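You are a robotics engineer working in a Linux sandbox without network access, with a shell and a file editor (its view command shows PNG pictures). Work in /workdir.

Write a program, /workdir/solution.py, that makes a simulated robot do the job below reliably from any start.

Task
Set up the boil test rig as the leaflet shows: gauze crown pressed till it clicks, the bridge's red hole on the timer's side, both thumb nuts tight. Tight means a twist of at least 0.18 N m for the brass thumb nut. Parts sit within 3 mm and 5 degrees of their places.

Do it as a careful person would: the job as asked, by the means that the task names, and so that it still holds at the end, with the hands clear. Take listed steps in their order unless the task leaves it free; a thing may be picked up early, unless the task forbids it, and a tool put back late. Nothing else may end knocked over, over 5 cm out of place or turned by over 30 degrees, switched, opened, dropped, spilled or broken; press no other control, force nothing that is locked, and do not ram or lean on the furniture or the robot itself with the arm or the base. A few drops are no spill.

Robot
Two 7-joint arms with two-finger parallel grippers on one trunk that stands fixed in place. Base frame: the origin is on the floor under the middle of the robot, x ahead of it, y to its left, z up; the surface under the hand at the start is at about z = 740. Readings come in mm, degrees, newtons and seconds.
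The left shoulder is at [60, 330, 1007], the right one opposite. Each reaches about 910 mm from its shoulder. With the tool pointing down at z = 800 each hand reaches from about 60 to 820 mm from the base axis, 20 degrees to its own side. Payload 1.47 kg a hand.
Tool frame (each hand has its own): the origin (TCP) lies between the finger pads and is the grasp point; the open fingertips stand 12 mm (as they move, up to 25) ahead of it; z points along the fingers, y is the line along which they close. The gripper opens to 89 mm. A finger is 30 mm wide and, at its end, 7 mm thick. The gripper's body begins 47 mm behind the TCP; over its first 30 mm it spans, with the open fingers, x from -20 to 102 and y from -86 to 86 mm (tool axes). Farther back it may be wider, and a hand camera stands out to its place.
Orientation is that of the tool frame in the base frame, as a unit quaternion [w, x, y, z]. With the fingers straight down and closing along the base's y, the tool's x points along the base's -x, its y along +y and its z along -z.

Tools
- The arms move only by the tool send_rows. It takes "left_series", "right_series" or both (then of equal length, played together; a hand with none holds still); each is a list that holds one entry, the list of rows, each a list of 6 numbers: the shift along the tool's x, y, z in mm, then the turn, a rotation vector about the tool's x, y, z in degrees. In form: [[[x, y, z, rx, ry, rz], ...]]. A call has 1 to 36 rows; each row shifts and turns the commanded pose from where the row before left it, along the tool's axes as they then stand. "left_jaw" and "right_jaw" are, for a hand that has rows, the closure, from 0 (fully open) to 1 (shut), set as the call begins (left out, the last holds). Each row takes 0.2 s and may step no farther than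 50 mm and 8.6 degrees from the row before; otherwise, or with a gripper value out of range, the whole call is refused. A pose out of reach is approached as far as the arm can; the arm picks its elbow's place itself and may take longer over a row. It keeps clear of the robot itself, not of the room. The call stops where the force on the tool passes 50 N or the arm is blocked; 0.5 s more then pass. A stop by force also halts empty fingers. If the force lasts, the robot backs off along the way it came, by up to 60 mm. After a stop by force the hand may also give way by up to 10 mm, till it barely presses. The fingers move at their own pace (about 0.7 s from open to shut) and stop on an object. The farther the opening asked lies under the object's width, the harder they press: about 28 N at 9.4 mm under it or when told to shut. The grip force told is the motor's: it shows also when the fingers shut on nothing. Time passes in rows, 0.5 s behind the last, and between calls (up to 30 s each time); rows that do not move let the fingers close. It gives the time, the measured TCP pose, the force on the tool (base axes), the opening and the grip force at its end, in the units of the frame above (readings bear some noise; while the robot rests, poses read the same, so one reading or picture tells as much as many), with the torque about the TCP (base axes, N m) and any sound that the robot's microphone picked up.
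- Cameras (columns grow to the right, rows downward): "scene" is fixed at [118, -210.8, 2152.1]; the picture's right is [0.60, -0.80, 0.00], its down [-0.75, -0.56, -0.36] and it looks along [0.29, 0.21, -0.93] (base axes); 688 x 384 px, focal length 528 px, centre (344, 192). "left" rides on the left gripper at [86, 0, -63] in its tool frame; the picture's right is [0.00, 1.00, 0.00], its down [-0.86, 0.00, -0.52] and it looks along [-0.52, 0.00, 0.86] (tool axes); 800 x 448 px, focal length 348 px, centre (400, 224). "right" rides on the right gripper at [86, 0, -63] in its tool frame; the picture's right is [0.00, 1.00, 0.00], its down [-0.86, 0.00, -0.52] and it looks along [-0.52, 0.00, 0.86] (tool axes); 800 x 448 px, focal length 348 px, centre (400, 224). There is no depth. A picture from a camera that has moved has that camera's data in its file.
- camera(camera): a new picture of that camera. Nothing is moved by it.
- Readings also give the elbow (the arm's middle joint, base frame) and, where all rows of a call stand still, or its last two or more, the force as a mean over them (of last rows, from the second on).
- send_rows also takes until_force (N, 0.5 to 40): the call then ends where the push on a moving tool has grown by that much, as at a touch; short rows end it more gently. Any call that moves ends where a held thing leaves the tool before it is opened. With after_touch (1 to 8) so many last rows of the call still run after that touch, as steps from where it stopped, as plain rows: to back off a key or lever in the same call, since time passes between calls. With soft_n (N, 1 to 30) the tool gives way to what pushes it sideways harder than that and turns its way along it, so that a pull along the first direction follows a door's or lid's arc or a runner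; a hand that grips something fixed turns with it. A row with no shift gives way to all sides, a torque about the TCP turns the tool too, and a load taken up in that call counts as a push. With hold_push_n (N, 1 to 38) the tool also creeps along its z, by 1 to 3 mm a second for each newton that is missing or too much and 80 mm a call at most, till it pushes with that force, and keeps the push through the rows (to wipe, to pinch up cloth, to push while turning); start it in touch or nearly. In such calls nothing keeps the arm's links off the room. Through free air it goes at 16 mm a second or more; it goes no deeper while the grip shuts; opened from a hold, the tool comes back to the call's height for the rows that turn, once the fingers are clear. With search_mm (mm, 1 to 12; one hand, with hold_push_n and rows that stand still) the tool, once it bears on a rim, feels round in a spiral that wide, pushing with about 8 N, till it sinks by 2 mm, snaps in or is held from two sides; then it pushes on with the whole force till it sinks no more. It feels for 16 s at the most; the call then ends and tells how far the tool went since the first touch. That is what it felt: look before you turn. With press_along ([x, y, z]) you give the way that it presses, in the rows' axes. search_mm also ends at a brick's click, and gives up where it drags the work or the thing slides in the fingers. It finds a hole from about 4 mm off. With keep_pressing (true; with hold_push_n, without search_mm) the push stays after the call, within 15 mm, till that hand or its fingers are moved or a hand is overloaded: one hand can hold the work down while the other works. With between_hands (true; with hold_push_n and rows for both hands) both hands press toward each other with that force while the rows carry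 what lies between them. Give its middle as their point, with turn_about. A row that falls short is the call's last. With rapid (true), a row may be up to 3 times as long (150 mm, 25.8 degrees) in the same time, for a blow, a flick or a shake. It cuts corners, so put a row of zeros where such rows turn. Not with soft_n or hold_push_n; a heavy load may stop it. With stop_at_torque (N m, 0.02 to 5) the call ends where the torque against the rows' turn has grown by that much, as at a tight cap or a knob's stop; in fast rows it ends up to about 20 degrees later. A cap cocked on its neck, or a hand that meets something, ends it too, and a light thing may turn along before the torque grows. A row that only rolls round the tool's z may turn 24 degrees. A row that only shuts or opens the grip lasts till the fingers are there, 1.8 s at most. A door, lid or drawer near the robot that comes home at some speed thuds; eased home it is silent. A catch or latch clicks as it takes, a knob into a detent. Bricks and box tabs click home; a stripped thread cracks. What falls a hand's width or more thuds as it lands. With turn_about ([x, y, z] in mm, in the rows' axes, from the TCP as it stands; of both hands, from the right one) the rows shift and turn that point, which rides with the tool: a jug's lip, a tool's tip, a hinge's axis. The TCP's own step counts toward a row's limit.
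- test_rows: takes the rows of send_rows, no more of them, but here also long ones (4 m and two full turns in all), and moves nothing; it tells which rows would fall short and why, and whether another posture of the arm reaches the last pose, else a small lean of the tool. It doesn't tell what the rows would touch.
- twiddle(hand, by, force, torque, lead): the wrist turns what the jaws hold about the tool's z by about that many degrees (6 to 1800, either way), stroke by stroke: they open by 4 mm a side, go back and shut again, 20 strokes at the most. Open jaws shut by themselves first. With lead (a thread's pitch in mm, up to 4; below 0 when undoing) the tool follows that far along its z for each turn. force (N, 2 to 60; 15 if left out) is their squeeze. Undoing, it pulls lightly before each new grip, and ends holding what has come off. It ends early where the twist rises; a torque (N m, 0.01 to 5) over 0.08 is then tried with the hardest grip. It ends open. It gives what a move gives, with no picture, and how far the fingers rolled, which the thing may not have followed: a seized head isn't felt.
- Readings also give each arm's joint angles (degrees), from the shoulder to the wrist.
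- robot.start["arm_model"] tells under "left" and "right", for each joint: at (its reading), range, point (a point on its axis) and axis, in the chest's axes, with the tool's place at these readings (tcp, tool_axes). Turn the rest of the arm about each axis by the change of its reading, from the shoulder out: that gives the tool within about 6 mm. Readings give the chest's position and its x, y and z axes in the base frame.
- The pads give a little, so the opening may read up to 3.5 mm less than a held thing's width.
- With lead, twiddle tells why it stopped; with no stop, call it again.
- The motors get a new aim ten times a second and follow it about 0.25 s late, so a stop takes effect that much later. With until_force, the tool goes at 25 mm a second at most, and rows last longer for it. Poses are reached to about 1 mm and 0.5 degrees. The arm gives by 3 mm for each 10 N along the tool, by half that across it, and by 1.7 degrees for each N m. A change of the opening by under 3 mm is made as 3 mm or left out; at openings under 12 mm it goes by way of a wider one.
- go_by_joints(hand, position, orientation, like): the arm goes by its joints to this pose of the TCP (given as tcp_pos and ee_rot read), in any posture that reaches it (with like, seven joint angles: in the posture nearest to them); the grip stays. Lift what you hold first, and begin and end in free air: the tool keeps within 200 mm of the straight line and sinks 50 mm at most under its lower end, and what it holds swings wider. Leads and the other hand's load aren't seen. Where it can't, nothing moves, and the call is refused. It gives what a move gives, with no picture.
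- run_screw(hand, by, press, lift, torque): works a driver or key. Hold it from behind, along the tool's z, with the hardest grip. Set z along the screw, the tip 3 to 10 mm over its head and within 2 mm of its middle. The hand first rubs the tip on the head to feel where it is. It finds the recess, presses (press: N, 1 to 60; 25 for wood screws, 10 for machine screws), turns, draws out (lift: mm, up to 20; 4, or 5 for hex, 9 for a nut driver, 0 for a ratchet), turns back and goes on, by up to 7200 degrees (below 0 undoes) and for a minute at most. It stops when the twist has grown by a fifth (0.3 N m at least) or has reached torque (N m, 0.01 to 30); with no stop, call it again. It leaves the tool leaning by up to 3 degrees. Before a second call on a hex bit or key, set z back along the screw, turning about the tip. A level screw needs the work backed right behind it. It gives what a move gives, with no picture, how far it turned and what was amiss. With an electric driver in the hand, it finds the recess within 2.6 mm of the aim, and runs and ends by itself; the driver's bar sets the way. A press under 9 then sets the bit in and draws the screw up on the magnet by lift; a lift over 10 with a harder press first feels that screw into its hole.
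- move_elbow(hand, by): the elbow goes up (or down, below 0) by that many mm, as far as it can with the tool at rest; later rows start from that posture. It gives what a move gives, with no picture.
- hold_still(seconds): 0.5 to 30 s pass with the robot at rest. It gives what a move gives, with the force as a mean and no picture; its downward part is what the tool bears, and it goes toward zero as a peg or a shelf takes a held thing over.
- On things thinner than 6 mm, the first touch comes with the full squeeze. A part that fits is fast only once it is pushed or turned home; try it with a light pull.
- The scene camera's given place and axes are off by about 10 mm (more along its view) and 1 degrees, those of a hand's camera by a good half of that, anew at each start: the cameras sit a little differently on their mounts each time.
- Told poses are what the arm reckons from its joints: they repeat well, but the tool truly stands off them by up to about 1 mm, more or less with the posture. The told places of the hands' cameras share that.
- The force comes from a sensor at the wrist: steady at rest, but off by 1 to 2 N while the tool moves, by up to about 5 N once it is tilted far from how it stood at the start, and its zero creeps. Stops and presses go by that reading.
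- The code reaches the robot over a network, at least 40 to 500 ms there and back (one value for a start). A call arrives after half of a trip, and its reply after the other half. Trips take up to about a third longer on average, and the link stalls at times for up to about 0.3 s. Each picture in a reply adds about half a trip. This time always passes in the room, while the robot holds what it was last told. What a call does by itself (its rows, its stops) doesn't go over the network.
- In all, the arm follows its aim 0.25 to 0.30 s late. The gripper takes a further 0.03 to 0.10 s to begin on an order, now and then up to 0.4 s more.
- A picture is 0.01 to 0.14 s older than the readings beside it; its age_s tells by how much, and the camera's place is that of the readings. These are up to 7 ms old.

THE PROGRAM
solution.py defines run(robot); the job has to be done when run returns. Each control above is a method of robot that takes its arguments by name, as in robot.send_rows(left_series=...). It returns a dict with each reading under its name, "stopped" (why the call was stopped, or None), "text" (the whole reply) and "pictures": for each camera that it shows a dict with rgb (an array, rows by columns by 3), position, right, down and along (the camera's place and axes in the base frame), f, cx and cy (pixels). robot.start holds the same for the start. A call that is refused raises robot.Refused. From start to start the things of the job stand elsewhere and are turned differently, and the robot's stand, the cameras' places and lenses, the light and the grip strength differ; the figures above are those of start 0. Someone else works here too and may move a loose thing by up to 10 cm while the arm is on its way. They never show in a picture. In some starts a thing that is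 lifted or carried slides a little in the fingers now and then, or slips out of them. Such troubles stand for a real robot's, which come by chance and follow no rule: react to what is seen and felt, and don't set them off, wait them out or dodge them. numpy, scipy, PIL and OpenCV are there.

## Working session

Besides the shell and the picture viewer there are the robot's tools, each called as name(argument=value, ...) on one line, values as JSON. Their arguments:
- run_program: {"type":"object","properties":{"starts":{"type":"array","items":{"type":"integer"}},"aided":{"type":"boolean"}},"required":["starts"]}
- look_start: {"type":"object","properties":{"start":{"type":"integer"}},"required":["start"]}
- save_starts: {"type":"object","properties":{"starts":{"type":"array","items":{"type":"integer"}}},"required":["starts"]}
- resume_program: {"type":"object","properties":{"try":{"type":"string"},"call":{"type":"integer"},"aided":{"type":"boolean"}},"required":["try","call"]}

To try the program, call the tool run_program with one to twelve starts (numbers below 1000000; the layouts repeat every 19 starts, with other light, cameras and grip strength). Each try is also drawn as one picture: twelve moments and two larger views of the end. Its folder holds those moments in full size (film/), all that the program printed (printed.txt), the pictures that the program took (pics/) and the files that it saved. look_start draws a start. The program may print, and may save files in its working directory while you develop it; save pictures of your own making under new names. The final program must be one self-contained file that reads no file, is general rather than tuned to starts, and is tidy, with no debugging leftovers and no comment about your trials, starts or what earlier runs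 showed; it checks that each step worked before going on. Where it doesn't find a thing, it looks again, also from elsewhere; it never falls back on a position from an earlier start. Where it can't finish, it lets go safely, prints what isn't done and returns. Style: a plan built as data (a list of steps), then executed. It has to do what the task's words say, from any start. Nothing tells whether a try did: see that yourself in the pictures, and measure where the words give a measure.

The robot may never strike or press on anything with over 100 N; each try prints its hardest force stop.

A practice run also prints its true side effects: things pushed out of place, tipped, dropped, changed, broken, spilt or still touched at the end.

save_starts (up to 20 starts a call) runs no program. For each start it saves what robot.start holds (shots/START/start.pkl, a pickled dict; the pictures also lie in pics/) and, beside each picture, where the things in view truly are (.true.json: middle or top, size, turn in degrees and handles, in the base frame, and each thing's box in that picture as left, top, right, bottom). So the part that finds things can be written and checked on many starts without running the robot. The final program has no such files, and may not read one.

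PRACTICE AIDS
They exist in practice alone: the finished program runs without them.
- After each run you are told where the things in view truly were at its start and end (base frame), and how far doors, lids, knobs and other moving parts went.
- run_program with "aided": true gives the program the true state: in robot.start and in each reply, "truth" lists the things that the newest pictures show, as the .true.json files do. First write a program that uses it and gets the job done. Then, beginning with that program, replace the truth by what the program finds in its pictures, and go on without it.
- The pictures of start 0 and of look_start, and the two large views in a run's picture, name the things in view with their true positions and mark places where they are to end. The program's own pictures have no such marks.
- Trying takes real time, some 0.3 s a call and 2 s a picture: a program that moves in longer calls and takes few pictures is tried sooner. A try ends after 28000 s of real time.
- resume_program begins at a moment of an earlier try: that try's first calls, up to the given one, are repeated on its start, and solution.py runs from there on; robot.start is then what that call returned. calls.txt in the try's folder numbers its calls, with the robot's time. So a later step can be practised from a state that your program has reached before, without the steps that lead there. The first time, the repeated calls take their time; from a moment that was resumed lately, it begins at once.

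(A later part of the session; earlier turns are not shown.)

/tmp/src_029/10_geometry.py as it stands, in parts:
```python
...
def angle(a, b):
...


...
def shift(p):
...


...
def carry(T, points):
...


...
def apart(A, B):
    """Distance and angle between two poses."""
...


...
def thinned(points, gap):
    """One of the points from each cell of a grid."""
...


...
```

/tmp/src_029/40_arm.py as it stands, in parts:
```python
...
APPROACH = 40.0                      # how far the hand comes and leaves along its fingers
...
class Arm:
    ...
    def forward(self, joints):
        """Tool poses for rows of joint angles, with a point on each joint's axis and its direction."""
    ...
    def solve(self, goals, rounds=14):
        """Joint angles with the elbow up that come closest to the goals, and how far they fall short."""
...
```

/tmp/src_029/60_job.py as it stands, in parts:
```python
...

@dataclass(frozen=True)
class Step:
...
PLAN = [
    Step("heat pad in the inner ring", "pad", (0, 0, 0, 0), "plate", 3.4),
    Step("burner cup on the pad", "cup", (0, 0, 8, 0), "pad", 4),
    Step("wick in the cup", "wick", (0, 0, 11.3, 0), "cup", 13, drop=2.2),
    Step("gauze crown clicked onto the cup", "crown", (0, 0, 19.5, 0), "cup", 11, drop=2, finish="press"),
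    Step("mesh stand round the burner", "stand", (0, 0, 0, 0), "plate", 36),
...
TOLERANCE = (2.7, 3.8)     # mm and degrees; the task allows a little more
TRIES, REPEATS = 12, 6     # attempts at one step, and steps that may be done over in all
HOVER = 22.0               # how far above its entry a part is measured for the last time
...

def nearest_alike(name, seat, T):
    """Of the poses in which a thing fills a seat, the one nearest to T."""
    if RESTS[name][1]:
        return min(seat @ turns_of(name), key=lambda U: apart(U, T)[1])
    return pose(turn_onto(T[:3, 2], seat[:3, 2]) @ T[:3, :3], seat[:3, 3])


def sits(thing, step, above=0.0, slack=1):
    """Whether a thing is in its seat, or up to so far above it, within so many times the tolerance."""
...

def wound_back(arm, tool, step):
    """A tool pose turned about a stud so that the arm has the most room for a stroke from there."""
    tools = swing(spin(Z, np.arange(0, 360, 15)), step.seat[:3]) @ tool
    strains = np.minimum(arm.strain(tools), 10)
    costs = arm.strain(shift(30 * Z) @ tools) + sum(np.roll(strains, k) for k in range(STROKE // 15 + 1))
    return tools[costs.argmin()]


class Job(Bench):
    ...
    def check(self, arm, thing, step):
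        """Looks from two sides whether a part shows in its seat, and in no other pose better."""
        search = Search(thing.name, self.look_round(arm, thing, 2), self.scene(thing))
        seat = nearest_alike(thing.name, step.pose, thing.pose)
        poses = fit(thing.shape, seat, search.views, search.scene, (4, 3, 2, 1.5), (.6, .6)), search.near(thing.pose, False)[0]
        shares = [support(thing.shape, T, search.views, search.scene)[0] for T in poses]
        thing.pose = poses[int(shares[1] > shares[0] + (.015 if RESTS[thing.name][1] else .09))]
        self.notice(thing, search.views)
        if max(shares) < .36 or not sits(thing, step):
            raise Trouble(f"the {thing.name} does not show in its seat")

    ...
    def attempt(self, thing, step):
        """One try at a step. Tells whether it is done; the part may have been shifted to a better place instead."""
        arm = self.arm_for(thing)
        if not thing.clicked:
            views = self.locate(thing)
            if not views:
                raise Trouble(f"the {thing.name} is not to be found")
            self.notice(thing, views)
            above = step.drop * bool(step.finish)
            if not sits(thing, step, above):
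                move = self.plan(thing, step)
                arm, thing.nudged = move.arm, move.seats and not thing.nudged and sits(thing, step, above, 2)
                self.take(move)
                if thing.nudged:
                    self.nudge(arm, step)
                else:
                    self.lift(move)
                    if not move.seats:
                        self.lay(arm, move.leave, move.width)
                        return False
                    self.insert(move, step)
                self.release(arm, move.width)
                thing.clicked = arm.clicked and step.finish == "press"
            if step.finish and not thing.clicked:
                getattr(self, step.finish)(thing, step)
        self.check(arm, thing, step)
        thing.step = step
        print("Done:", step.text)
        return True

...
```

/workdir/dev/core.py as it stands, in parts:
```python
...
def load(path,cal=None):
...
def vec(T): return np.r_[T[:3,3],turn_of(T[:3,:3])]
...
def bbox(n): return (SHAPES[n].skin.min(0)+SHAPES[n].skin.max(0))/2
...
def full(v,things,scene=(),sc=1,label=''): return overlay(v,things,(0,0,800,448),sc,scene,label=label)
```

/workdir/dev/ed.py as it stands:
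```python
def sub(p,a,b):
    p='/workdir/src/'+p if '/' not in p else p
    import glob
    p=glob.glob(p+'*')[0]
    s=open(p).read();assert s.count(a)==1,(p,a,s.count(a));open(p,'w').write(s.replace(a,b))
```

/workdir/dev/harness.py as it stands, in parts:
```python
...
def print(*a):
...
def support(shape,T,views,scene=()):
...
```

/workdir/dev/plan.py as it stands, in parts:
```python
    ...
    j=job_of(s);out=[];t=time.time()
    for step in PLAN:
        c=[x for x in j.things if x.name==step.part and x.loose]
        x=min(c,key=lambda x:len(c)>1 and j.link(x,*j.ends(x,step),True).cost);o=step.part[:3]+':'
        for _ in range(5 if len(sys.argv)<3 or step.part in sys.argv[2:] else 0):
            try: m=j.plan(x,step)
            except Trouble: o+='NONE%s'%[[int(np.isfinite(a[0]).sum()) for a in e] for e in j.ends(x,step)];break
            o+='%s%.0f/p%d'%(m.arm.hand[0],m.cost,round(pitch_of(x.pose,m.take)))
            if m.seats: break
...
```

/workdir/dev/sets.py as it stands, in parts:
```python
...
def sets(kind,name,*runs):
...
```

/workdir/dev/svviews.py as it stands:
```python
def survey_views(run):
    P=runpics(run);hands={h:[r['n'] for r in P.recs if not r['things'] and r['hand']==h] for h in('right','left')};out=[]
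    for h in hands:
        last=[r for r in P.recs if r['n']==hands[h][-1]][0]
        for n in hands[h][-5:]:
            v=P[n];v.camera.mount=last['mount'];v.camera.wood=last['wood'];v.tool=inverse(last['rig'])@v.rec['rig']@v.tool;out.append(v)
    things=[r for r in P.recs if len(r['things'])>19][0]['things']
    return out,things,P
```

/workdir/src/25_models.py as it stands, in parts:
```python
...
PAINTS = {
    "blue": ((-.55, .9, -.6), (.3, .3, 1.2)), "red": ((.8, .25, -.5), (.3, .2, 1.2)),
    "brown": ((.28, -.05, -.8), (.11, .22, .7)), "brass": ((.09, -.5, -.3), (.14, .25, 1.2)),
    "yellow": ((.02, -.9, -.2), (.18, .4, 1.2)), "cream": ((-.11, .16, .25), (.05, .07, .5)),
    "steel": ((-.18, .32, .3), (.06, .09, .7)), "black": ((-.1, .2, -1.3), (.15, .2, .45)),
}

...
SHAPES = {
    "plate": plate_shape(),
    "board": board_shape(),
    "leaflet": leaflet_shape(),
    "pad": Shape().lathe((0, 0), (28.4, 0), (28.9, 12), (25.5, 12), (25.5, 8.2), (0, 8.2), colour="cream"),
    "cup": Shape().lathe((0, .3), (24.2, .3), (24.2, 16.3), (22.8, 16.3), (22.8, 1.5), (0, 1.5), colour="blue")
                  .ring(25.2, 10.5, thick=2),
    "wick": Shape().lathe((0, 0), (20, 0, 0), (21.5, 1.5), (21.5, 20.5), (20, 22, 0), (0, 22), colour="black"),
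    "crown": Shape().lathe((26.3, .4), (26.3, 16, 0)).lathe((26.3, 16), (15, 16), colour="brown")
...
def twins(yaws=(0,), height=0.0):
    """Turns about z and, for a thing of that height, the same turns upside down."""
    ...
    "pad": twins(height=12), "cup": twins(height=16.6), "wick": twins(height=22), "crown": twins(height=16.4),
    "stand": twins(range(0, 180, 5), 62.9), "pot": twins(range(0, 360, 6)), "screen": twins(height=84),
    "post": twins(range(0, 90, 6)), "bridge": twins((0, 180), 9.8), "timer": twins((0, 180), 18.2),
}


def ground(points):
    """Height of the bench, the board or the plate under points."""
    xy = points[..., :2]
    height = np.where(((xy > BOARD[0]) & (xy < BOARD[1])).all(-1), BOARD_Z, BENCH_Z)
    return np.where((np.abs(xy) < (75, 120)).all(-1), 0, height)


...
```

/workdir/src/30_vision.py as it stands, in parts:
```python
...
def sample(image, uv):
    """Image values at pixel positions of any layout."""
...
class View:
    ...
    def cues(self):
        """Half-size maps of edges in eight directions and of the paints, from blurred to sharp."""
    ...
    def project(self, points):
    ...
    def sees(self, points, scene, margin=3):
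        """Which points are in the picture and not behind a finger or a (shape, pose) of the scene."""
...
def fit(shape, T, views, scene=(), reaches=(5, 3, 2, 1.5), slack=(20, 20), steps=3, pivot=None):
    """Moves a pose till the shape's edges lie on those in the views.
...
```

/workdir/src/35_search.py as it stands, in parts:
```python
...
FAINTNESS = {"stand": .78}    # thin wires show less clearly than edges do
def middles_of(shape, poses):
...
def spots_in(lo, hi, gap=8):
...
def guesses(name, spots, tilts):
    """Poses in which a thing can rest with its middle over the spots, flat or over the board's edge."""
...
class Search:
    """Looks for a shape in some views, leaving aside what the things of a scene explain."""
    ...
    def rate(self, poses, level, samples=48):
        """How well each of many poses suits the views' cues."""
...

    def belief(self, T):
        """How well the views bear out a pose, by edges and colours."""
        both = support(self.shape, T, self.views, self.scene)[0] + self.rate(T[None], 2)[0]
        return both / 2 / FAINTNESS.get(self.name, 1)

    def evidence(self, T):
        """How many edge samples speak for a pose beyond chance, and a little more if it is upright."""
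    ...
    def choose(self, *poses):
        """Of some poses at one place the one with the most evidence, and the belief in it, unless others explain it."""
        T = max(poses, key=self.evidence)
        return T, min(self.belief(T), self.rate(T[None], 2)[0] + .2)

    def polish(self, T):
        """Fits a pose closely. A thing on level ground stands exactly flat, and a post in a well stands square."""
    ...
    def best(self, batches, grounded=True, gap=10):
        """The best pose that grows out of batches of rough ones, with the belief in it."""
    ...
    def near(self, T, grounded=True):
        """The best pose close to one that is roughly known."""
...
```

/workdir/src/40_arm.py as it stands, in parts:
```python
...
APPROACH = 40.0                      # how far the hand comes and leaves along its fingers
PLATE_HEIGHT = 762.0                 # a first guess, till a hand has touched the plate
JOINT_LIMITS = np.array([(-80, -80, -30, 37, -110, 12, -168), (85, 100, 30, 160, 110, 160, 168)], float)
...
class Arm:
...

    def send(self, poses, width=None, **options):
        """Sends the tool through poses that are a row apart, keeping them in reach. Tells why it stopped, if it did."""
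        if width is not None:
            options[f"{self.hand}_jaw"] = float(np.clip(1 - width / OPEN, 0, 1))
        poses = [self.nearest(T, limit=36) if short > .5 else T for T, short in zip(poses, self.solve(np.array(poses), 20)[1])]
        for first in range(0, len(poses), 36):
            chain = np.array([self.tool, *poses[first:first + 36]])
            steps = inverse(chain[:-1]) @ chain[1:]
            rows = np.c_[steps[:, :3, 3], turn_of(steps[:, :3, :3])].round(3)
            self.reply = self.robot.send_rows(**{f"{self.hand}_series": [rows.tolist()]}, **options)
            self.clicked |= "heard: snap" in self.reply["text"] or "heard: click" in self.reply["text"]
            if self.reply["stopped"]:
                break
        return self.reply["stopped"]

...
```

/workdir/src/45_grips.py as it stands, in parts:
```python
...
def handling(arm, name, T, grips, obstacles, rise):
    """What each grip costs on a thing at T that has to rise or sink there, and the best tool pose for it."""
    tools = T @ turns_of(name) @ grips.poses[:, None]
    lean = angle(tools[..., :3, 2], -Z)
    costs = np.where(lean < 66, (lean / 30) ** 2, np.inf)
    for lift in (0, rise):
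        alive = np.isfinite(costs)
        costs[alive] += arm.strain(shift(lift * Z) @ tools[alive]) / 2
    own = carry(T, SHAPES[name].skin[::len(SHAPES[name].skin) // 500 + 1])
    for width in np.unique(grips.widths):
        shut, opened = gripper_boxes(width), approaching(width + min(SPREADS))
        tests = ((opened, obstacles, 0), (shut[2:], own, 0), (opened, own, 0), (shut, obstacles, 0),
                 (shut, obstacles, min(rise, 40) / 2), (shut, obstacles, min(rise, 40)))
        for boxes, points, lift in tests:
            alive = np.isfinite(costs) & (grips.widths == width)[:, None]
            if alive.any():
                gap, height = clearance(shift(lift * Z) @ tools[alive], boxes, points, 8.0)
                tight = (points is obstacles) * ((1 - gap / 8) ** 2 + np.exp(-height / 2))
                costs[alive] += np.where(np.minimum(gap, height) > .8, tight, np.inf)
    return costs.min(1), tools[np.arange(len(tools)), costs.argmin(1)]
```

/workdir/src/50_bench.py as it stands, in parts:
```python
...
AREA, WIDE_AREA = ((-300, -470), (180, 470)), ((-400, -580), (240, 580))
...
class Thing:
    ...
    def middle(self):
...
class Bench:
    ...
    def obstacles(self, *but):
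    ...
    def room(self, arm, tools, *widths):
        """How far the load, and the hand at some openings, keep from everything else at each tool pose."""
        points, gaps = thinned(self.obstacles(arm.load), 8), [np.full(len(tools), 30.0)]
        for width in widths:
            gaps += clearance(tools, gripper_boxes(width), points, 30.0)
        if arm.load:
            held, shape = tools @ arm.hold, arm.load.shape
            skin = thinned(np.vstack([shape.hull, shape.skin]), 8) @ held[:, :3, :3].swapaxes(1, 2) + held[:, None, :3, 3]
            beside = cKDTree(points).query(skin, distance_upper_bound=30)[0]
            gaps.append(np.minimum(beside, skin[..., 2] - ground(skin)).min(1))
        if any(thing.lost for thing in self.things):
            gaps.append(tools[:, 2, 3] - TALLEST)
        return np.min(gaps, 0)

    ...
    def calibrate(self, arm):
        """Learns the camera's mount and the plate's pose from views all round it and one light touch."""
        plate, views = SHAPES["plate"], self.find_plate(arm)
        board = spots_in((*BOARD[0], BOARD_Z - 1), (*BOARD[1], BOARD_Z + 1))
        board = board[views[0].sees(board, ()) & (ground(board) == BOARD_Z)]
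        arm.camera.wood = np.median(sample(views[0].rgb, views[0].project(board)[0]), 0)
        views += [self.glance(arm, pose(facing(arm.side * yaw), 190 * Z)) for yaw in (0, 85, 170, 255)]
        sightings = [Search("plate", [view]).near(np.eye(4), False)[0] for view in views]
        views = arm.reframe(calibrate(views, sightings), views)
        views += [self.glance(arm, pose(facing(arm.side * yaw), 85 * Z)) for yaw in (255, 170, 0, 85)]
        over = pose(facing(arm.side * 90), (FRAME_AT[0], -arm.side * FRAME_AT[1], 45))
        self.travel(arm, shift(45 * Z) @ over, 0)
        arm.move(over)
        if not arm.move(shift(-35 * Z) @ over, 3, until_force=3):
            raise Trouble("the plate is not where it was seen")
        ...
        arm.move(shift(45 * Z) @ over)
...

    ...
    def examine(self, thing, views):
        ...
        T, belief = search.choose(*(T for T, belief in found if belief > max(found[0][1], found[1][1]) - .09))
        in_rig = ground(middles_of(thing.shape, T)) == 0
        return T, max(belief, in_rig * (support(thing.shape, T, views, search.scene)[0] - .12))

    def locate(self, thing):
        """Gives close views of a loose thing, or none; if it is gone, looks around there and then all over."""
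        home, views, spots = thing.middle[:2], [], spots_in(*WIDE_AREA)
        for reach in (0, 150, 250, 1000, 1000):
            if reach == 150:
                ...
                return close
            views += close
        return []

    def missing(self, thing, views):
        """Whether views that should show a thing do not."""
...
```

```bash
cd /workdir; cp -r src /tmp/src_before; cat > /tmp/e.py <<'E'
exec(open('/workdir/dev/ed.py').read())
# wrist
sub('40','''PLATE_HEIGHT = 762.0 ''','''WRIST = 85.0                         # how far the arm stands out round its sixth joint
PLATE_HEIGHT = 762.0 ''')
sub('40','''    def send(self, poses''','''    def wrist_room(self, tools, points):
        """How far the wrist keeps from the points at each tool pose; it comes low only where the hand leans."""
        gaps, leaning = np.full(len(tools), np.inf), angle(tools[:, :3, 2], -Z) > 15
        if leaning.any():
            wrists = self.forward(self.solve(tools[leaning])[0])[1][:, 5]
            wrists = [wrists, wrists - APPROACH * tools[leaning, :3, 2]]
            gaps[leaning] = cKDTree(points).query(wrists, distance_upper_bound=2 * WRIST)[0].min(0) - WRIST
        return gaps

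    def send(self, poses''')
sub('45','''    return costs.min(1), tools''','''    alive = np.isfinite(costs)
    gap = arm.wrist_room(tools[alive], obstacles)
    costs[alive] += np.where(gap > 5, np.exp((20 - gap) / 8), np.inf)
    return costs.min(1), tools''')
sub('50','''        points, gaps = thinned(self.obstacles(arm.load), 8), [np.full(len(tools), 30.0)]
''','''        points = thinned(self.obstacles(arm.load), 8)
        gaps = [np.minimum(arm.wrist_room(tools, points), 30.0)]
''')
sub('50','"""How far the load, and the hand at some openings, keep','"""How far the wrist, the load, and the hand at some openings keep')
# twins, wick
sub('25','''"pot": twins(range(0, 360, 6)), "screen": twins(height=84),
    "post": twins(range(0, 90, 6)), "bridge": twins((0, 180), 9.8), "timer": twins((0, 180), 18.2),
''','''"pot": twins(range(0, 360, 6)), "post": twins(range(0, 90, 6)),
    "screen": twins((0, 14.3, -14.3), 84), "bridge": twins((0, 180), 9.8), "timer": twins((0, 180), 18.2),
''')
sub('25','(21.5, 1.5), (21.5, 20.5), (20, 22, 0)','(21.5, 1.7), (21.5, 20.2), (20, 22, 0)')
sub('35','''        """How well the views bear out a pose, by edges and colours."""
''','''        """How well the views bear out a pose, by edges and colours; not at all where its like is known to lie."""
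        for shape, U in self.scene:
            if shape is self.shape and np.mean(cKDTree(carry(U, shape.skin)).query(carry(T, shape.hull))[0] < 2.5) > .3:
                return 0.0
''')
sub('35','''        T = max(poses, key=self.evidence)
        return T, min''','''        T = max(poses, key=self.evidence)
        if self.name == "pot":    # only its thin handle tells how it is turned
            T = max(T @ twins(range(-7, 8)), key=self.evidence)
        return T, min''')
open('/workdir/src/35_search.py','a').write('''
    def seated(self, seat):
        """The best pose within the play that a seat leaves."""
        starts = shift(spots_in((-3, -3, -1), (3, 3, 1), 2)) @ seat
        return self.choose(*(fit(self.shape, T, self.views, self.scene, (3, 2, 1.5), (.6, .6), 2) for T in starts))[0]
''')
E
python3 /tmp/e.py; tail -c 900 src/35_search.py
cat > /tmp/c.py <<'E'
exec(open('/workdir/dev/core.py').read());exec(open('/workdir/dev/sets.py').read())
for name in sys.argv[1:]:
  rows=[];t0=time.process_time()
  for run,n,T,vs,scene,tr in sets('check',name,'028','030'):
    if not tr: continue
    step=min((s for s in PLAN if s.part==name),key=lambda s:np.linalg.norm(middles_of(SHAPES[name],s.pose)-middles_of(SHAPES[name],T)))
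    s=Search(name,vs,scene);seat=nearest_alike(name,step.pose,T);rig=vs[0].rec['rig']
    A=fit(s.shape,seat,vs,scene,(4,3,2,1.5),(.6,.6));B=s.seated(seat)
    err=lambda U:min(np.linalg.norm((carry(rig@U,bbox(name))-t['centre'])[:2]) for t in tr)
    off=lambda U:np.linalg.norm(middles_of(s.shape,U)-middles_of(s.shape,seat))
    r=[x for U in(A,B) for x in(support(s.shape,U,vs,scene)[0],err(U),off(U),apart(U,seat)[1])];rows.append(r)
    if r[4]<.4 or abs(r[2]-r[6])>.5 or r[6]>2 or r[7]>2.5: print('  ',name,run,n,np.array(r),flush=True)
  rows=np.array(rows);print(name,len(rows),'median',np.median(rows,0),'%.1fs'%((time.process_time()-t0)/len(rows)),flush=True)
E
export OMP_NUM_THREADS=1; (python3 /tmp/c.py wick pad cup crown stand pot lid > /tmp/o1 2>&1 &  python3 /tmp/c.py screen post bridge nut blue red timer > /tmp/o2 2>&1; wait); head -50 /tmp/o1 | cut -c1-170; head -50 /tmp/o2 | cut -c1-170
```

```text
r T in poses), key=self.belief)
        halves = [max(half, key=self.evidence) for half in np.array_split(T @ self.twins, 2) if len(half)]
        return self.choose(*map(self.polish, halves))

    def near(self, T, grounded=True):
        """The best pose close to one that is roughly known."""
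        middle, dice = middles_of(self.shape, T), np.random.default_rng(1)
        R = turn_by(dice.normal(0, min(15, 500 / self.shape.radius), (3000, 3)))
        poses = shift(middle + dice.normal(0, 5, (3000, 3))) @ pose(R) @ shift(-middle) @ T
        return self.choose(self.best([poses], False, 4)[0], self.polish(T))

    def seated(self, seat):
        """The best pose within the play that a seat leaves."""
        starts = shift(spots_in((-3, -3, -1), (3, 3, 1), 2)) @ seat
        return self.choose(*(fit(self.shape, T, self.views, self.scene, (3, 2, 1.5), (.6, .6), 2) for T in starts))[0]
   wick 028/40 144 [0.55 0.82 0.66 0.37 0.54 0.69 1.72 0.19]
   wick 028/41 174 [0.53 1.36 0.77 0.42 0.53 0.35 2.05 0.29]
   wick 030/39 176 [0.31 1.86 0.43 0.03 0.4  2.34 2.31 0.19]
   wick 030/44 162 [0.69 0.46 0.63 0.35 0.7  0.63 1.5  0.22]
   wick 030/47 170 [0.65 0.48 1.11 0.17 0.53 0.96 1.66 0.28]
   wick 030/51 182 [0.43 1.09 1.18 0.37 0.35 1.74 1.49 0.03]
   wick 030/52 169 [0.52 0.56 1.13 0.14 0.67 0.41 1.71 0.15]
   wick 030/56 285 [0.59 0.72 1.2  0.17 0.57 1.47 1.94 0.14]
wick 20 median [0.6  0.65 0.99 0.22 0.58 0.64 1.42 0.19] 1.1s
   pad 028/41 95 [0.63 0.94 1.1  0.27 0.51 1.03 0.43 0.17]
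   pad 028/48 95 [0.61 0.76 0.94 0.22 0.52 0.82 0.36 0.44]
pad 20 median [0.64 0.64 0.78 0.21 0.63 0.62 0.64 0.24] 1.2s
   cup 028/40 121 [0.46 1.25 0.79 0.76 0.42 0.95 2.83 0.3 ]
   cup 028/41 118 [0.39 2.34 0.48 0.49 0.38 2.29 0.41 0.53]
   cup 028/53 132 [0.52 0.46 0.81 0.52 0.42 1.89 2.1  0.43]
   cup 030/39 152 [0.43 2.09 0.52 0.12 0.58 1.47 2.05 0.22]
   cup 030/44 140 [0.46 1.   0.57 0.6  0.54 0.83 1.5  0.67]
   cup 030/46 141 [0.43 0.76 0.9  0.34 0.39 1.16 0.46 0.28]
   cup 030/49 160 [0.44 0.52 0.78 0.57 0.46 0.61 1.68 0.09]
cup 20 median [0.52 0.59 0.65 0.34 0.51 0.65 0.51 0.32] 1.3s
   crown 028/43 180 [0.57 0.82 1.16 0.68 0.63 0.71 2.03 0.41]
   crown 028/54 177 [0.51 0.65 0.66 0.06 0.51 1.12 1.24 0.24]
   crown 030/51 210 [0.55 1.25 1.27 0.31 0.47 0.7  0.6  0.23]
   crown 030/56 327 [0.58 0.56 1.43 0.77 0.65 1.29 2.13 0.55]
crown 18 median [0.62 0.72 0.88 0.56 0.63 0.7  0.76 0.46] 1.2s
   stand 030/44 217 [0.68 0.25 0.95 0.59 0.65 0.63 1.53 0.38]
   stand 030/47 224 [0.53 0.57 0.52 1.03 0.53 2.19 1.94 0.22]
   stand 030/55 243 [0.73 0.74 0.84 0.5  0.66 0.86 0.13 0.24]
stand 19 median [0.65 0.63 0.65 0.28 0.62 0.63 0.51 0.31] 1.9s
   pot 028/38 269 [0.56 1.98 0.52 0.66 0.56 2.25 1.47 1.21]
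   pot 030/49 281 [0.54 0.79 0.57 0.43 0.56 0.74 0.41 3.21]
   pot 030/51 259 [0.53 0.79 0.38 0.42 0.55 1.2  0.11 3.83]
   pot 030/52 249 [0.55 0.76 0.36 0.43 0.56 0.4  0.36 4.66]
   pot 030/52 259 [0.53 0.85 0.31 0.34 0.55 0.47 0.31 4.94]
   pot 030/52 269 [0.56 0.47 0.67 0.39 0.58 0.35 0.66 4.68]
pot 21 median [0.56 0.81 0.71 0.43 0.56 0.82 0.67 0.98] 1.8s
   lid 028/43 255 [0.58 0.39 1.86 0.55 0.56 1.03 2.43 0.33]
   lid 028/54 254 [0.5  0.33 1.86 0.45 0.53 0.08 2.12 0.51]
   lid 030/46 288 [0.58 1.22 1.95 0.36 0.61 0.84 2.31 0.57]
   lid 030/55 294 [0.61 0.69 1.22 0.4  0.68 1.   1.74 0.57]
lid 18 median [0.6  0.57 1.05 0.41 0.6  0.78 1.23 0.38] 1.3s
   screen 030/55 320 [0.61 0.75 1.12 0.59 0.59 1.3  2.   0.39]
screen 34 median [0.61 0.73 0.53 0.54 0.6  0.72 0.46 0.39] 1.3s
post 34 median [0.68 0.57 0.48 0.33 0.68 0.55 0.48 0.33] 1.2s
bridge 17 median [0.69 0.58 0.83 0.66 0.69 0.6  0.78 0.65] 1.7s
   nut 028/40 474 [0.56 0.66 0.85 0.19 0.58 0.67 1.65 0.35]
   nut 028/41 516 [  0.5  188.53   0.72   0.28   0.54 188.51   1.47   0.34]
nut 34 median [0.54 1.46 0.42 0.27 0.54 1.34 0.31 0.3 ] 0.9s
   blue 028/40 518 [0.61 0.94 2.   0.26 0.63 0.56 2.39 0.2 ]
   blue 028/43 511 [0.45 2.17 1.03 0.28 0.67 0.52 2.01 0.21]
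   blue 028/53 547 [0.38 2.03 0.13 0.16 0.64 0.21 1.95 0.17]
   blue 030/44 537 [0.53 0.71 1.01 0.13 0.53 0.58 1.81 0.3 ]
   blue 030/51 548 [0.42 2.44 0.39 0.17 0.63 0.35 1.95 0.08]
   blue 030/56 684 [0.54 1.2  0.77 0.42 0.54 1.95 1.63 0.03]
blue 17 median [0.6  0.71 0.94 0.18 0.63 0.56 1.33 0.2 ] 1.2s
   red 028/40 543 [0.61 0.8  1.81 0.26 0.62 0.84 2.01 0.24]
   red 028/54 602 [0.5  1.   0.99 0.05 0.51 0.76 1.58 0.4 ]
red 17 median [0.63 0.71 0.97 0.24 0.63 0.71 0.92 0.24] 1.3s
numpy/_core/fromnumeric.py:3860: RuntimeWarning: Mean of empty slice.
  return _methods._mean(a, axis=axis, dtype=dtype,
numpy/_core/_methods.py:144: RuntimeWarning: invalid value encountered in s
  ret = ret.dtype.type(ret / rcount)
Traceback (most recent call last):
  File "/tmp/c.py", line 13, in <module>
    rows=np.array(rows);print(name,len(rows),'median',np.median(rows,0),'%.1fs'%((time.process_time()-t0)/len(rows)),flush=True)
                                                                                 ~~~~~~~~~~~~~~~~~~~~~~~~^~~~~~~~~~
ZeroDivisionError: float division by zero
```

```bash
cd /workdir; cat > /tmp/c2.py <<'E'
exec(open('/workdir/dev/core.py').read());exec(open('/workdir/dev/sets.py').read())
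out=[]
for name in sys.argv[2:]:
  for run,n,T,vs,scene,tr in sets('check',name,'028','030'):
    if not tr: continue
    step=min((s for s in PLAN if s.part==name),key=lambda s:np.linalg.norm(middles_of(SHAPES[name],s.pose)-middles_of(SHAPES[name],T)))
    s=Search(name,vs,scene);seat=nearest_alike(name,step.pose,T);rig=vs[0].rec['rig']
    err=lambda U:min(np.linalg.norm((carry(rig@U,bbox(name))-t['centre'])[:2]) for t in tr)
    off=lambda U:np.linalg.norm(middles_of(s.shape,U)-middles_of(s.shape,seat))
    Us=[fit(s.shape,seat,vs,scene,(4,3,2,1.5),(.6,.6))]+[fit(s.shape,shift(d)@seat,vs,scene,(2,1.5,1.5),(.6,.6),2) for d in spots_in((-3,-3,-1),(3,3,1),2)*.8]
    out.append((name,run,n,np.array([(*support(s.shape,U,vs,scene),err(U),off(U),*(U-seat)[:3,3]) for U in Us])))
pickle.dump(out,open(sys.argv[1],'wb'))
E
export OMP_NUM_THREADS=1; (python3 /tmp/c2.py /tmp/p1 wick pad cup crown stand pot  > /tmp/o1 2>&1 &  python3 /tmp/c2.py /tmp/p2 lid screen post bridge blue red nut > /tmp/o2 2>&1; wait); cat /tmp/o1 /tmp/o2 | head; cat > /tmp/c3.py <<'E'
import pickle,numpy as np
np.set_printoptions(precision=2,suppress=True,linewidth=170)
out=pickle.load(open('/tmp/p1','rb'))+pickle.load(open('/tmp/p2','rb'))
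for o in out:
    if o[1]=='030/39': print(o[0]);print(o[3])
for k in (None,0,.01,.02,.03,.05):
    R=np.array([o[3][0 if k is None else np.argmax(o[3][:,0]-k*o[3][:,3])] for o in out if o[0]!='nut'])
    print(k,'minshare',np.sort(R[:,0])[:4],'err mean %.2f'%R[:,2].mean(),np.sort(R[:,2])[-5:],'off',np.sort(R[:,3])[-5:])
E
python3 /tmp/c3.py
```

```text
wick
[[  0.31 130.65   1.86   0.43   0.39  -0.17   0.1 ]
 [  0.27 136.96   3.58   2.54  -1.78  -1.85   0.02]
 [  0.39 126.55   2.01   1.71  -0.2   -1.71   0.16]
 [  0.44 126.36   0.4    2.18   1.45  -1.52  -0.56]
 [  0.29 129.82   3.55   1.58  -1.56  -0.21  -0.12]
 [  0.32 129.57   2.13   0.15   0.1   -0.08   0.08]
 [  0.31 130.21   1.4    1.55   1.52  -0.01   0.19]
 [  0.29 139.1    4.54   2.29  -1.6    1.61   0.04]
 [  0.25 129.77   3.49   1.5   -0.21   1.48   0.12]
 [  0.27 132.7    2.63   1.97   1.54   1.22  -0.1 ]]
pad
[[  0.67 454.68   0.9    0.88   0.06  -0.85  -0.3 ]
 [  0.37 452.72   2.08   1.9   -1.29  -1.38  -0.06]
 [  0.62 453.6    1.43   1.4    0.21  -1.39   0.28]
 [  0.36 441.53   1.98   2.05   1.39  -1.47   0.15]
 [  0.37 459.7    1.47   1.28  -1.23  -0.3   -0.01]
 [  0.64 457.23   0.78   0.71  -0.07  -0.68  -0.24]
 [  0.3  436.77   1.22   1.42   1.42  -0.02  -0.23]
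 [  0.31 472.7    2.55   2.47  -1.65   1.85   0.08]
 [  0.3  464.1    1.44   1.53   0.13   1.55  -0.19]
 [  0.35 444.12   2.22   2.41   1.77   1.61   0.27]]
cup
[[  0.43 463.65   2.09   0.52  -0.07  -0.33  -0.39]
 [  0.38 473.62   3.27   2.17  -1.51  -1.53  -0.19]
 [  0.57 470.32   1.47   1.91   0.42  -1.87   0.08]
 [  0.39 455.53   0.15   2.34   1.73  -1.52   0.01]
 [  0.33 469.45   3.57   1.56  -1.54  -0.01  -0.26]
 [  0.42 463.87   2.22   0.29  -0.09  -0.26  -0.18]
 [  0.4  455.12   1.21   1.53   1.51  -0.15  -0.14]
 [  0.27 478.28   4.55   2.33  -1.59   1.72   0.02]
 [  0.29 474.37   3.44   1.59   0.05   1.59   0.  ]
 [  0.3  463.12   2.8    2.06   1.5    1.4   -0.18]]
None minshare [0.31 0.38 0.39 0.42] err mean 0.75 [2.09 2.17 2.34 2.44 2.78] off [1.81 1.86 1.86 1.95 2.  ]
0 minshare [0.43 0.43 0.44 0.46] err mean 0.70 [1.71 1.72 1.94 2.17 2.86] off [2.02 2.07 2.18 2.3  2.31]
0.01 minshare [0.43 0.43 0.44 0.46] err mean 0.70 [1.71 1.72 1.94 2.17 2.86] off [2.02 2.07 2.18 2.3  2.31]
0.02 minshare [0.43 0.43 0.44 0.45] err mean 0.70 [1.69 1.71 1.94 2.17 2.86] off [2.02 2.07 2.18 2.3  2.31]
0.03 minshare [0.43 0.43 0.44 0.45] err mean 0.70 [1.69 1.71 1.94 2.17 2.86] off [2.02 2.07 2.18 2.3  2.31]
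0.05 minshare [0.43 0.43 0.44 0.44] err mean 0.70 [1.71 1.86 1.93 1.98 2.86] off [2.02 2.07 2.18 2.3  2.31]
```

```bash
cd /workdir; cat > /tmp/c3.py <<'E'
import pickle,numpy as np
np.set_printoptions(precision=2,suppress=True,linewidth=170)
out=pickle.load(open('/tmp/p1','rb'))+pickle.load(open('/tmp/p2','rb'))
for name in dict.fromkeys(o[0] for o in out):
    R=np.array([o[3][np.argmax(o[3][:,0]-.02*o[3][:,3])] for o in out if o[0]==name]);print(name,np.median(R,0),R[:,0].min(),R[:,1].min())
E
python3 /tmp/c3.py; cat > /tmp/e.py <<'E'
exec(open('/workdir/dev/ed.py').read())
sub('35','''        starts = shift(spots_in((-3, -3, -1), (3, 3, 1), 2)) @ seat
        return self.choose(*(fit(self.shape, T, self.views, self.scene, (3, 2, 1.5), (.6, .6), 2) for T in starts))[0]
''','''        poses = [fit(self.shape, seat, self.views, self.scene, (4, 3, 2, 1.5), (.6, .6))]
        poses += [fit(self.shape, shift((x, y, 0)) @ seat, self.views, self.scene, (2, 1.5, 1.5), (.6, .6), 2)
                  for x, y in product((-1.6, 0, 1.6), repeat=2)]
        return self.choose(max(poses, key=lambda T: self.share(T) - apart(T, seat)[0] / 50))[0]
''')
sub('35','''    def belief(self, T):''','''    def share(self, T):
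        return support(self.shape, T, self.views, self.scene)[0]

    def belief(self, T):''')
sub('35','''        both = support(self.shape, T, self.views, self.scene)[0] + self.rate(T[None], 2)[0]
        return both / 2 / FAINTNESS''','''        return (self.share(T) + self.rate(T[None], 2)[0]) / 2 / FAINTNESS''')
sub('60','''        poses = fit(thing.shape, seat, search.views, search.scene, (4, 3, 2, 1.5), (.6, .6)), search.near(thing.pose, False)[0]
        shares = [support(thing.shape, T, search.views, search.scene)[0] for T in poses]
''','''        poses = search.seated(seat), search.near(thing.pose)[0]
        shares = [search.share(T) for T in poses]
''')
sub('35','def near(self, T, grounded=True):','def near(self, T):')
sub('50','.near(np.eye(4), False)[0]','.near(np.eye(4))[0]')
# plan before the bench
s=open('/workdir/src/60_job.py').read()
a=s.index('@dataclass(frozen=True)');b=s.index('TRIES, REPEATS');plan=s[a:b]
c=s.index('def nearest_alike');d=s.index('def wound_back');fun=s[c:d]
s=s[:a]+s[b:c]+s[d:];open('/workdir/src/60_job.py','w').write(s)
open('/workdir/src/48_plan.py','w').write('\n\n# ---------------------------------------------------------------- the plan\n\n'+plan+'\n\n'+fun.rstrip()+'\n')
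sub('50','''        in_rig = ground(middles_of(thing.shape, T)) == 0
        return T, max(belief, in_rig * (support(thing.shape, T, views, search.scene)[0] - .12))
''','''        for step in PLAN:
            if step.part == thing.name and np.linalg.norm(thing.middle - middles_of(thing.shape, step.pose)) < 25:
                T = max(T, search.seated(nearest_alike(thing.name, step.pose, T)), key=search.share)
        share, count = support(thing.shape, T, views, search.scene)
        in_rig = ground(middles_of(thing.shape, T)) == 0
        return T, max(belief, in_rig * (share - .1)) * min(count / 100, 1)
''')
sub('50','''        home, views, spots = thing.middle[:2], [], spots_in(*WIDE_AREA)
''','''        last, home, views, spots = thing.pose, thing.middle[:2], [], spots_in(*WIDE_AREA)
''')
sub('50','''            views += close
        return []
''','''            views += close
        thing.pose = last
        return []
''')
sub('60','''            if not sits(thing, step, above):
''','''            if not sits(thing, step, above, 1 if step.finish else .85):
''')
E
python3 /tmp/e.py; cat src/48_plan.py | head -30; head -12 src/60_job.py; grep -n "    step: object" src/50_bench.py
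```

```text
wick [  0.62 130.26   0.54   1.16   0.32  -0.24  -0.48] 0.43014707097153687 114.61190476190478
pad [  0.64 454.86   0.64   0.76  -0.04   0.    -0.46] 0.5192042333478056 430.6666666666667
cup [  0.53 453.67   0.58   0.79   0.07  -0.26   0.11] 0.42905385423589987 399.5
crown [  0.64 318.05   0.72   0.88   0.05  -0.44  -0.18] 0.5115576326170599 306.83333333333337
stand [   0.65 1203.28    0.63    0.65    0.33    0.09    0.16] 0.5035643591656221 1136.5166666666667
pot [  0.57 562.95   0.81   0.73   0.21   0.09  -0.05] 0.45252289138991153 523.5238095238095
lid [  0.61 319.12   0.57   1.09   0.07   0.03  -0.22] 0.5161656350113469 306.2857142857143
screen [  0.61 327.32   0.71   0.48   0.11   0.1   -0.12] 0.4728393175324492 286.09956987456985
post [  0.68 326.62   0.57   0.47  -0.01   0.06  -0.15] 0.46022515716377477 228.53095238095239
bridge [  0.69 856.     0.58   0.83   0.64   0.02  -0.07] 0.5831305366197433 783.5166666666667
blue [  0.64 238.5    0.54   1.01   0.67   0.06   0.01] 0.511571811229705 212.23333333333335
red [  0.63 302.     0.72   0.99   0.14   0.12   0.05] 0.5048884667643939 261.0
nut [  0.54 169.93   1.46   0.39   0.06  -0.03  -0.15] 0.4719546990260179 160.53095238095239


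# ---------------------------------------------------------------- the plan

@dataclass(frozen=True)
class Step:
    text: str
    part: str
    seat: tuple          # x, y, z and yaw of the part in the rig's frame
    host: str            # the thing by which the seat is found
    entry: float         # how far above its seat the part first meets something
    drop: float = 0.0    # how far above its seat it may be let go
    finish: str = ""     # what makes it fast

    @property
    def pose(self):
        return pose(spin(Z, self.seat[3]), self.seat[:3])


PLAN = [
    Step("heat pad in the inner ring", "pad", (0, 0, 0, 0), "plate", 3.4),
    Step("burner cup on the pad", "cup", (0, 0, 8, 0), "pad", 4),
    Step("wick in the cup", "wick", (0, 0, 11.3, 0), "cup", 13, drop=2.2),
    Step("gauze crown clicked onto the cup", "crown", (0, 0, 19.5, 0), "cup", 11, drop=2, finish="press"),
    Step("mesh stand round the burner", "stand", (0, 0, 0, 0), "plate", 36),
    Step("pot on the stand", "pot", (0, 0, 56.3, 0), "stand", 6),
    Step("lid on the pot", "lid", (0, 0, 108.6, 0), "pot", 6),
    Step("far windscreen in the groove", "screen", (0, 0, 0, 0), "plate", 6.2),
    Step("near windscreen in the groove", "screen", (0, 0, 0, 180), "plate", 6.2),
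    Step("left post in its socket", "post", (0, SOCKET_Y, 0, 0), "plate", 28, drop=2),


# ---------------------------------------------------------------- the job

TRIES, REPEATS = 12, 6     # attempts at one step, and steps that may be done over in all
HOVER = 22.0               # how far above its entry a part is measured for the last time
TOUCH, PUSH = 3.0, 9.0     # forces in N: for feeling, and for a part that binds on its way in
EASY, DETOUR = 9.0, 3.0    # the cost above which laying a part down on the way is weighed, and what that adds
SOFT = ("wick",)           # things that change their shape in the grip
SLENDER = ("post",)        # things that hang plumb, and whose outline tells their distance poorly
NUT_TWIST, NUT_LEAD, STROKE = .26, 1.25, 150    # N m, mm a turn, degrees
# Sideways offsets for a part that does not go in; more of them along the camera's view, where it measures worse.
25:    step: object = None      # the step that has put it into the rig
```

```bash
cd /workdir; cat > /tmp/c4.py <<'E'
exec(open('/workdir/dev/core.py').read());exec(open('/workdir/dev/sets.py').read())
for prev,k in eval(sys.argv[1]):
  step=PLAN[k];out=[]
  for run,n,T,vs,scene,tr in sets('check',prev,'030'):
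    scene=[(s,U) for s,U in scene if s is not SHAPES[step.part]]+[(SHAPES[prev],T)]
    s=Search(step.part,vs,scene);out.append(s.share(s.seated(step.pose)))
  print(step.part,np.sort(out)[::-1][:8],flush=True)
E
cat > /tmp/s.py <<'E'
exec(open('/workdir/dev/core.py').read());exec(open('/workdir/dev/svviews.py').read());exec(open('/workdir/dev/sets.py').read())
views,things,P=survey_views('030_start45')
scene=[(SHAPES[n],T) for n,T,l in things if n!='screen']
for k in range(2):
    T,b=Search('screen',views,scene).best(guesses('screen',spots_in(*AREA),(0,)));print(vec(T),b,flush=True);scene.append((SHAPES['screen'],T))
for kind in('check','locate'):
  for run,n,T,vs,scene,tr in sets(kind,'stand','030_start56','030_start45','030_start52'):
    s=Search('stand',vs,scene);yaw=lambda U:np.degrees(np.arctan2(U[1,0],U[0,0]))
    U,b=s.near(T);V=s.seated(nearest_alike('stand',np.eye(4),T));print(kind,run,n,tr and tr[0]['yaw']+90,'old %.1f new %.1f b %.2f share %.2f seated %.1f %.2f'%(yaw(T),yaw(U),b,s.share(U),yaw(V),s.share(V)),flush=True)
E
export OMP_NUM_THREADS=1; (python3 /tmp/c4.py "[('pad',1),('cup',2),('wick',3),('crown',4),('stand',5),('pot',6),('bridge',12),('bridge',14),('blue',15)]" > /tmp/o1 2>&1 &  python3 /tmp/s.py > /tmp/o2 2>&1; wait); head -30 /tmp/o1 /tmp/o2 | cut -c1-200
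```

```text
==> /tmp/o1 <==
cup [0.27 0.26 0.26 0.23 0.23 0.23 0.23 0.22]
wick [0.55 0.53 0.37 0.33 0.3  0.28 0.26 0.24]
crown [0.41 0.41 0.39 0.37 0.37 0.35 0.35 0.34]
stand [0.19 0.18 0.18 0.17 0.17 0.16 0.14 0.13]
pot [0.32 0.27 0.26 0.25 0.2  0.2  0.2  0.18]
lid [0.42 0.36 0.35 0.34 0.3  0.3  0.29 0.29]
nut [0.23 0.23 0.22 0.21 0.19 0.19 0.19 0.18]
blue [0.21 0.2  0.19 0.19 0.19 0.19 0.18 0.17]
red [0.24 0.23 0.19 0.19 0.18 0.17 0.16 0.16]

==> /tmp/o2 <==
[  -2.35 -245.56   -9.99    0.      0.     33.08] 0.4249115009918939
[ 28.75 216.25 -10.    -0.     0.    13.81] 0.45192467557421995
check 030/45 250 180.0 old 179.9 new -179.9 b 0.48 share 0.63 seated 179.9 0.68
check 030/52 224 180.0 old 179.9 new 180.0 b 0.53 share 0.52 seated 179.9 0.54
check 030/56 349 200.0 old -179.8 new 20.2 b 0.51 share 0.63 seated -179.8 0.66
locate 030/45 234 0.0 old 0.1 new 0.1 b 0.59 share 0.70 seated 0.1 0.24
locate 030/52 206 264.0 old -96.2 new -96.2 b 0.56 share 0.60 seated -179.9 0.20
locate 030/56 333 241.0 old -138.0 new -118.6 b 0.59 share 0.68 seated -179.9 0.26
```

```bash
cd /workdir; cat > /tmp/e.py <<'E'
exec(open('/workdir/dev/ed.py').read())
sub('35','''        if self.name == "pot":    # only its thin handle tells how it is turned
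            T = max(T @ twins(range(-7, 8)), key=self.evidence)
''','''        if self.name in SUBTLE:
            T = max(T @ SUBTLE[self.name], key=self.evidence)
''')
sub('25','''

def ground(points):''','''# Turns that only the pot's thin handle and the stand's two rods tell apart.
SUBTLE = {"pot": twins(range(-7, 8)), "stand": twins(range(-80, 81, 20))}


def ground(points):''')
sub('35','''    def belief(self, T):''','''    def tint(self, T):
        """How well the visible faces show their colours; 1 if the shape has none."""
        total = count = 1
        for view, (k, paint) in product(self.views, enumerate(PAINTS)):
            points = carry(T, self.shape.skin[self.shape.paint == paint])
            uv = view.project(points[view.sees(points, [(self.shape, T), *self.scene])])[0]
            total, count = total + sample(view.cues[2][8 + k] / 80, uv / 2 - .25).sum(), count + len(uv)
        return total / count

    def belief(self, T):''')
E
python3 /tmp/e.py; cat > /tmp/c4.py <<'E'
exec(open('/workdir/dev/core.py').read());exec(open('/workdir/dev/sets.py').read())
for prev,k in eval(sys.argv[1]):
  step=PLAN[k];out=[];pres=[]
  for run,n,T,vs,scene,tr in sets('check',prev,'030','028'):
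    scene=[(s,U) for s,U in scene if s is not SHAPES[step.part]]+[(SHAPES[prev],T)]
    s=Search(step.part,vs,scene);out.append(s.tint(step.pose))
  for run,n,T,vs,scene,tr in sets('check',step.part,'030','028'):
    pres.append(Search(step.part,vs,scene).tint(T))
  print(step.part,'absent',np.sort(out)[::-1][:6],'present',np.sort(pres)[:6],np.median(pres),flush=True)
E
cat > /tmp/s.py <<'E'
exec(open('/workdir/dev/core.py').read());exec(open('/workdir/dev/sets.py').read())
for kind in('check','locate'):
  for run,n,T,vs,scene,tr in sets(kind,'stand','030','028'):
    if not tr: continue
    s=Search('stand',vs,scene);yaw=lambda U:(np.degrees(np.arctan2(U[1,0],U[0,0]))-tr[0]['yaw']-90+90)%180-90
    Us=T@SUBTLE['stand'];ev=np.array([s.evidence(U) for U in Us]);print(kind,run,'%.1f'%yaw(Us[ev.argmax()]),'%.0f'%np.diff(np.sort(ev))[-1],end=' | ',flush=True)
E
export OMP_NUM_THREADS=1; (python3 /tmp/c4.py "[('pad',1),('cup',2),('wick',3),('stand',5),('pot',6),('screen',9),('bridge',12),('bridge',14),('blue',15)]" > /tmp/o1 2>&1 &  python3 /tmp/s.py > /tmp/o2 2>&1; wait); head -30 /tmp/o1 /tmp/o2 | cut -c1-2000
```

```text
==> /tmp/o1 <==
cup absent [0.02 0.02 0.01 0.01 0.01 0.01] present [0.3  0.31 0.31 0.35 0.35 0.37] 0.40557969102955826
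wick absent [0.06 0.04 0.04 0.04 0.04 0.03] present [0.38 0.4  0.41 0.42 0.43 0.43] 0.4639727863205897
crown absent [0.01 0.   0.   0.   0.   0.  ] present [0.58 0.58 0.61 0.63 0.64 0.66] 0.7024912427819294
pot absent [1.   1.   0.68 0.67 0.59 0.58] present [0.09 0.09 0.11 0.12 0.13 0.13] 0.25641721089680997
lid absent [0.34 0.28 0.26 0.25 0.25 0.23] present [0.47 0.56 0.58 0.62 0.65 0.66] 0.7130094130104733
post absent [0.14 0.12 0.12 0.11 0.11 0.1 ] present [0.37 0.38 0.41 0.42 0.42 0.44] 0.5352713010172447
nut absent [0.03 0.02 0.02 0.01 0.01 0.01] present [0.61 0.61 0.61 0.61 0.61 0.63] 0.648279031497079
blue absent [0.47 0.44 0.43 0.43 0.41 0.4 ] present [0.49 0.51 0.54 0.54 0.54 0.54] 0.5561414318213882
red absent [0.38 0.38 0.37 0.36 0.35 0.35] present [0.39 0.39 0.42 0.42 0.42 0.43] 0.4432049186862244

==> /tmp/o2 <==
check 028/38 -0.3 85 | check 028/40 0.3 92 | check 028/41 0.2 94 | check 028/43 0.3 78 | check 028/44 0.2 93 | check 028/53 0.5 75 | check 028/54 -0.1 57 | check 030/44 -0.6 103 | check 030/45 -0.1 110 | check 030/46 -0.0 72 | check 030/47 0.6 28 | check 030/47 -0.0 70 | check 030/48 -0.2 70 | check 030/49 -0.1 78 | check 030/51 0.2 73 | check 030/52 -0.1 83 | check 030/55 -0.3 20 | check 030/56 0.2 67 | check 030/63 -0.2 92 | locate 028/38 -0.2 103 | locate 028/40 -0.4 97 | locate 028/41 -0.4 170 | locate 028/43 0.3 118 | locate 028/44 0.5 151 | locate 028/53 -0.1 82 | locate 028/53 -0.2 105 | locate 028/54 -0.4 50 | locate 030/44 0.6 133 | locate 030/45 0.1 129 | locate 030/46 0.0 110 | locate 030/47 -0.5 129 | locate 030/47 0.6 84 | locate 030/48 -0.5 159 | locate 030/49 0.5 118 | locate 030/51 0.2 115 | locate 030/52 -0.2 119 | locate 030/55 -0.3 100 | locate 030/56 0.5 66 | locate 030/63 0.6 79 | 
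```

```bash
cd /workdir; cat > /tmp/e.py <<'E'
exec(open('/workdir/dev/ed.py').read())
sub('35','''        """How well the visible faces show their colours; 1 if the shape has none."""
        total = count = 1
        for view, (k, paint) in product(self.views, enumerate(PAINTS)):
''','''        """How well the visible faces show their colours, steel aside; 1 if there are none."""
        total = count = 1
        for view, (k, paint) in product(self.views, enumerate(list(PAINTS)[:-1])):
''')
sub('25','''    "steel": ((-.18, .32, .3), (.06, .09, .7)), "black": ((-.1, .2, -1.3), (.15, .2, .45)),
''','''    "black": ((-.1, .2, -1.3), (.15, .2, .45)), "steel": ((-.18, .32, .3), (.06, .09, .7)),
''')
E
python3 /tmp/e.py; cat > /tmp/c4.py <<'E'
exec(open('/workdir/dev/core.py').read());exec(open('/workdir/dev/sets.py').read())
for name in sys.argv[1:]:
  for kind in('check','locate'):
    pres=[Search(name,vs,scene).tint(T) for run,n,T,vs,scene,tr in sets(kind,name,'030','028')]
    print(name,kind,len(pres),np.sort(pres)[:6],'%.2f'%np.median(pres),flush=True)
E
export OMP_NUM_THREADS=1; (python3 /tmp/c4.py pad blue red  > /tmp/o1 2>&1 &  python3 /tmp/c4.py bridge timer cup > /tmp/o2 2>&1; wait); head -30 /tmp/o1 /tmp/o2 | cut -c1-200
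```

```text
==> /tmp/o1 <==
pad check 20 [0.5  0.54 0.54 0.56 0.57 0.57] 0.61
pad locate 22 [0.39 0.44 0.44 0.49 0.49 0.49] 0.53
blue check 17 [0.53 0.56 0.56 0.57 0.57 0.58] 0.60
blue locate 32 [0.39 0.42 0.42 0.44 0.44 0.45] 0.47
red check 17 [0.45 0.47 0.48 0.49 0.49 0.49] 0.50
red locate 26 [0.36 0.37 0.37 0.39 0.39 0.39] 0.43

==> /tmp/o2 <==
bridge check 17 [0.81 0.83 0.84 0.85 0.85 0.85] 0.87
bridge locate 19 [0.39 0.85 0.86 0.86 0.86 0.86] 0.87
numpy/_core/fromnumeric.py:3860: RuntimeWarning: Mean of empty slice.
  return _methods._mean(a, axis=axis, dtype=dtype,
numpy/_core/_methods.py:144: RuntimeWarning: invalid value encountered in scalar divide
  ret = ret.dtype.type(ret / rcount)
timer check 0 [] nan
timer locate 19 [0.42 0.45 0.45 0.46 0.47 0.47] 0.50
cup check 20 [0.3  0.31 0.31 0.35 0.35 0.37] 0.41
cup locate 27 [0.04 0.04 0.04 0.04 0.05 0.3 ] 0.36
```

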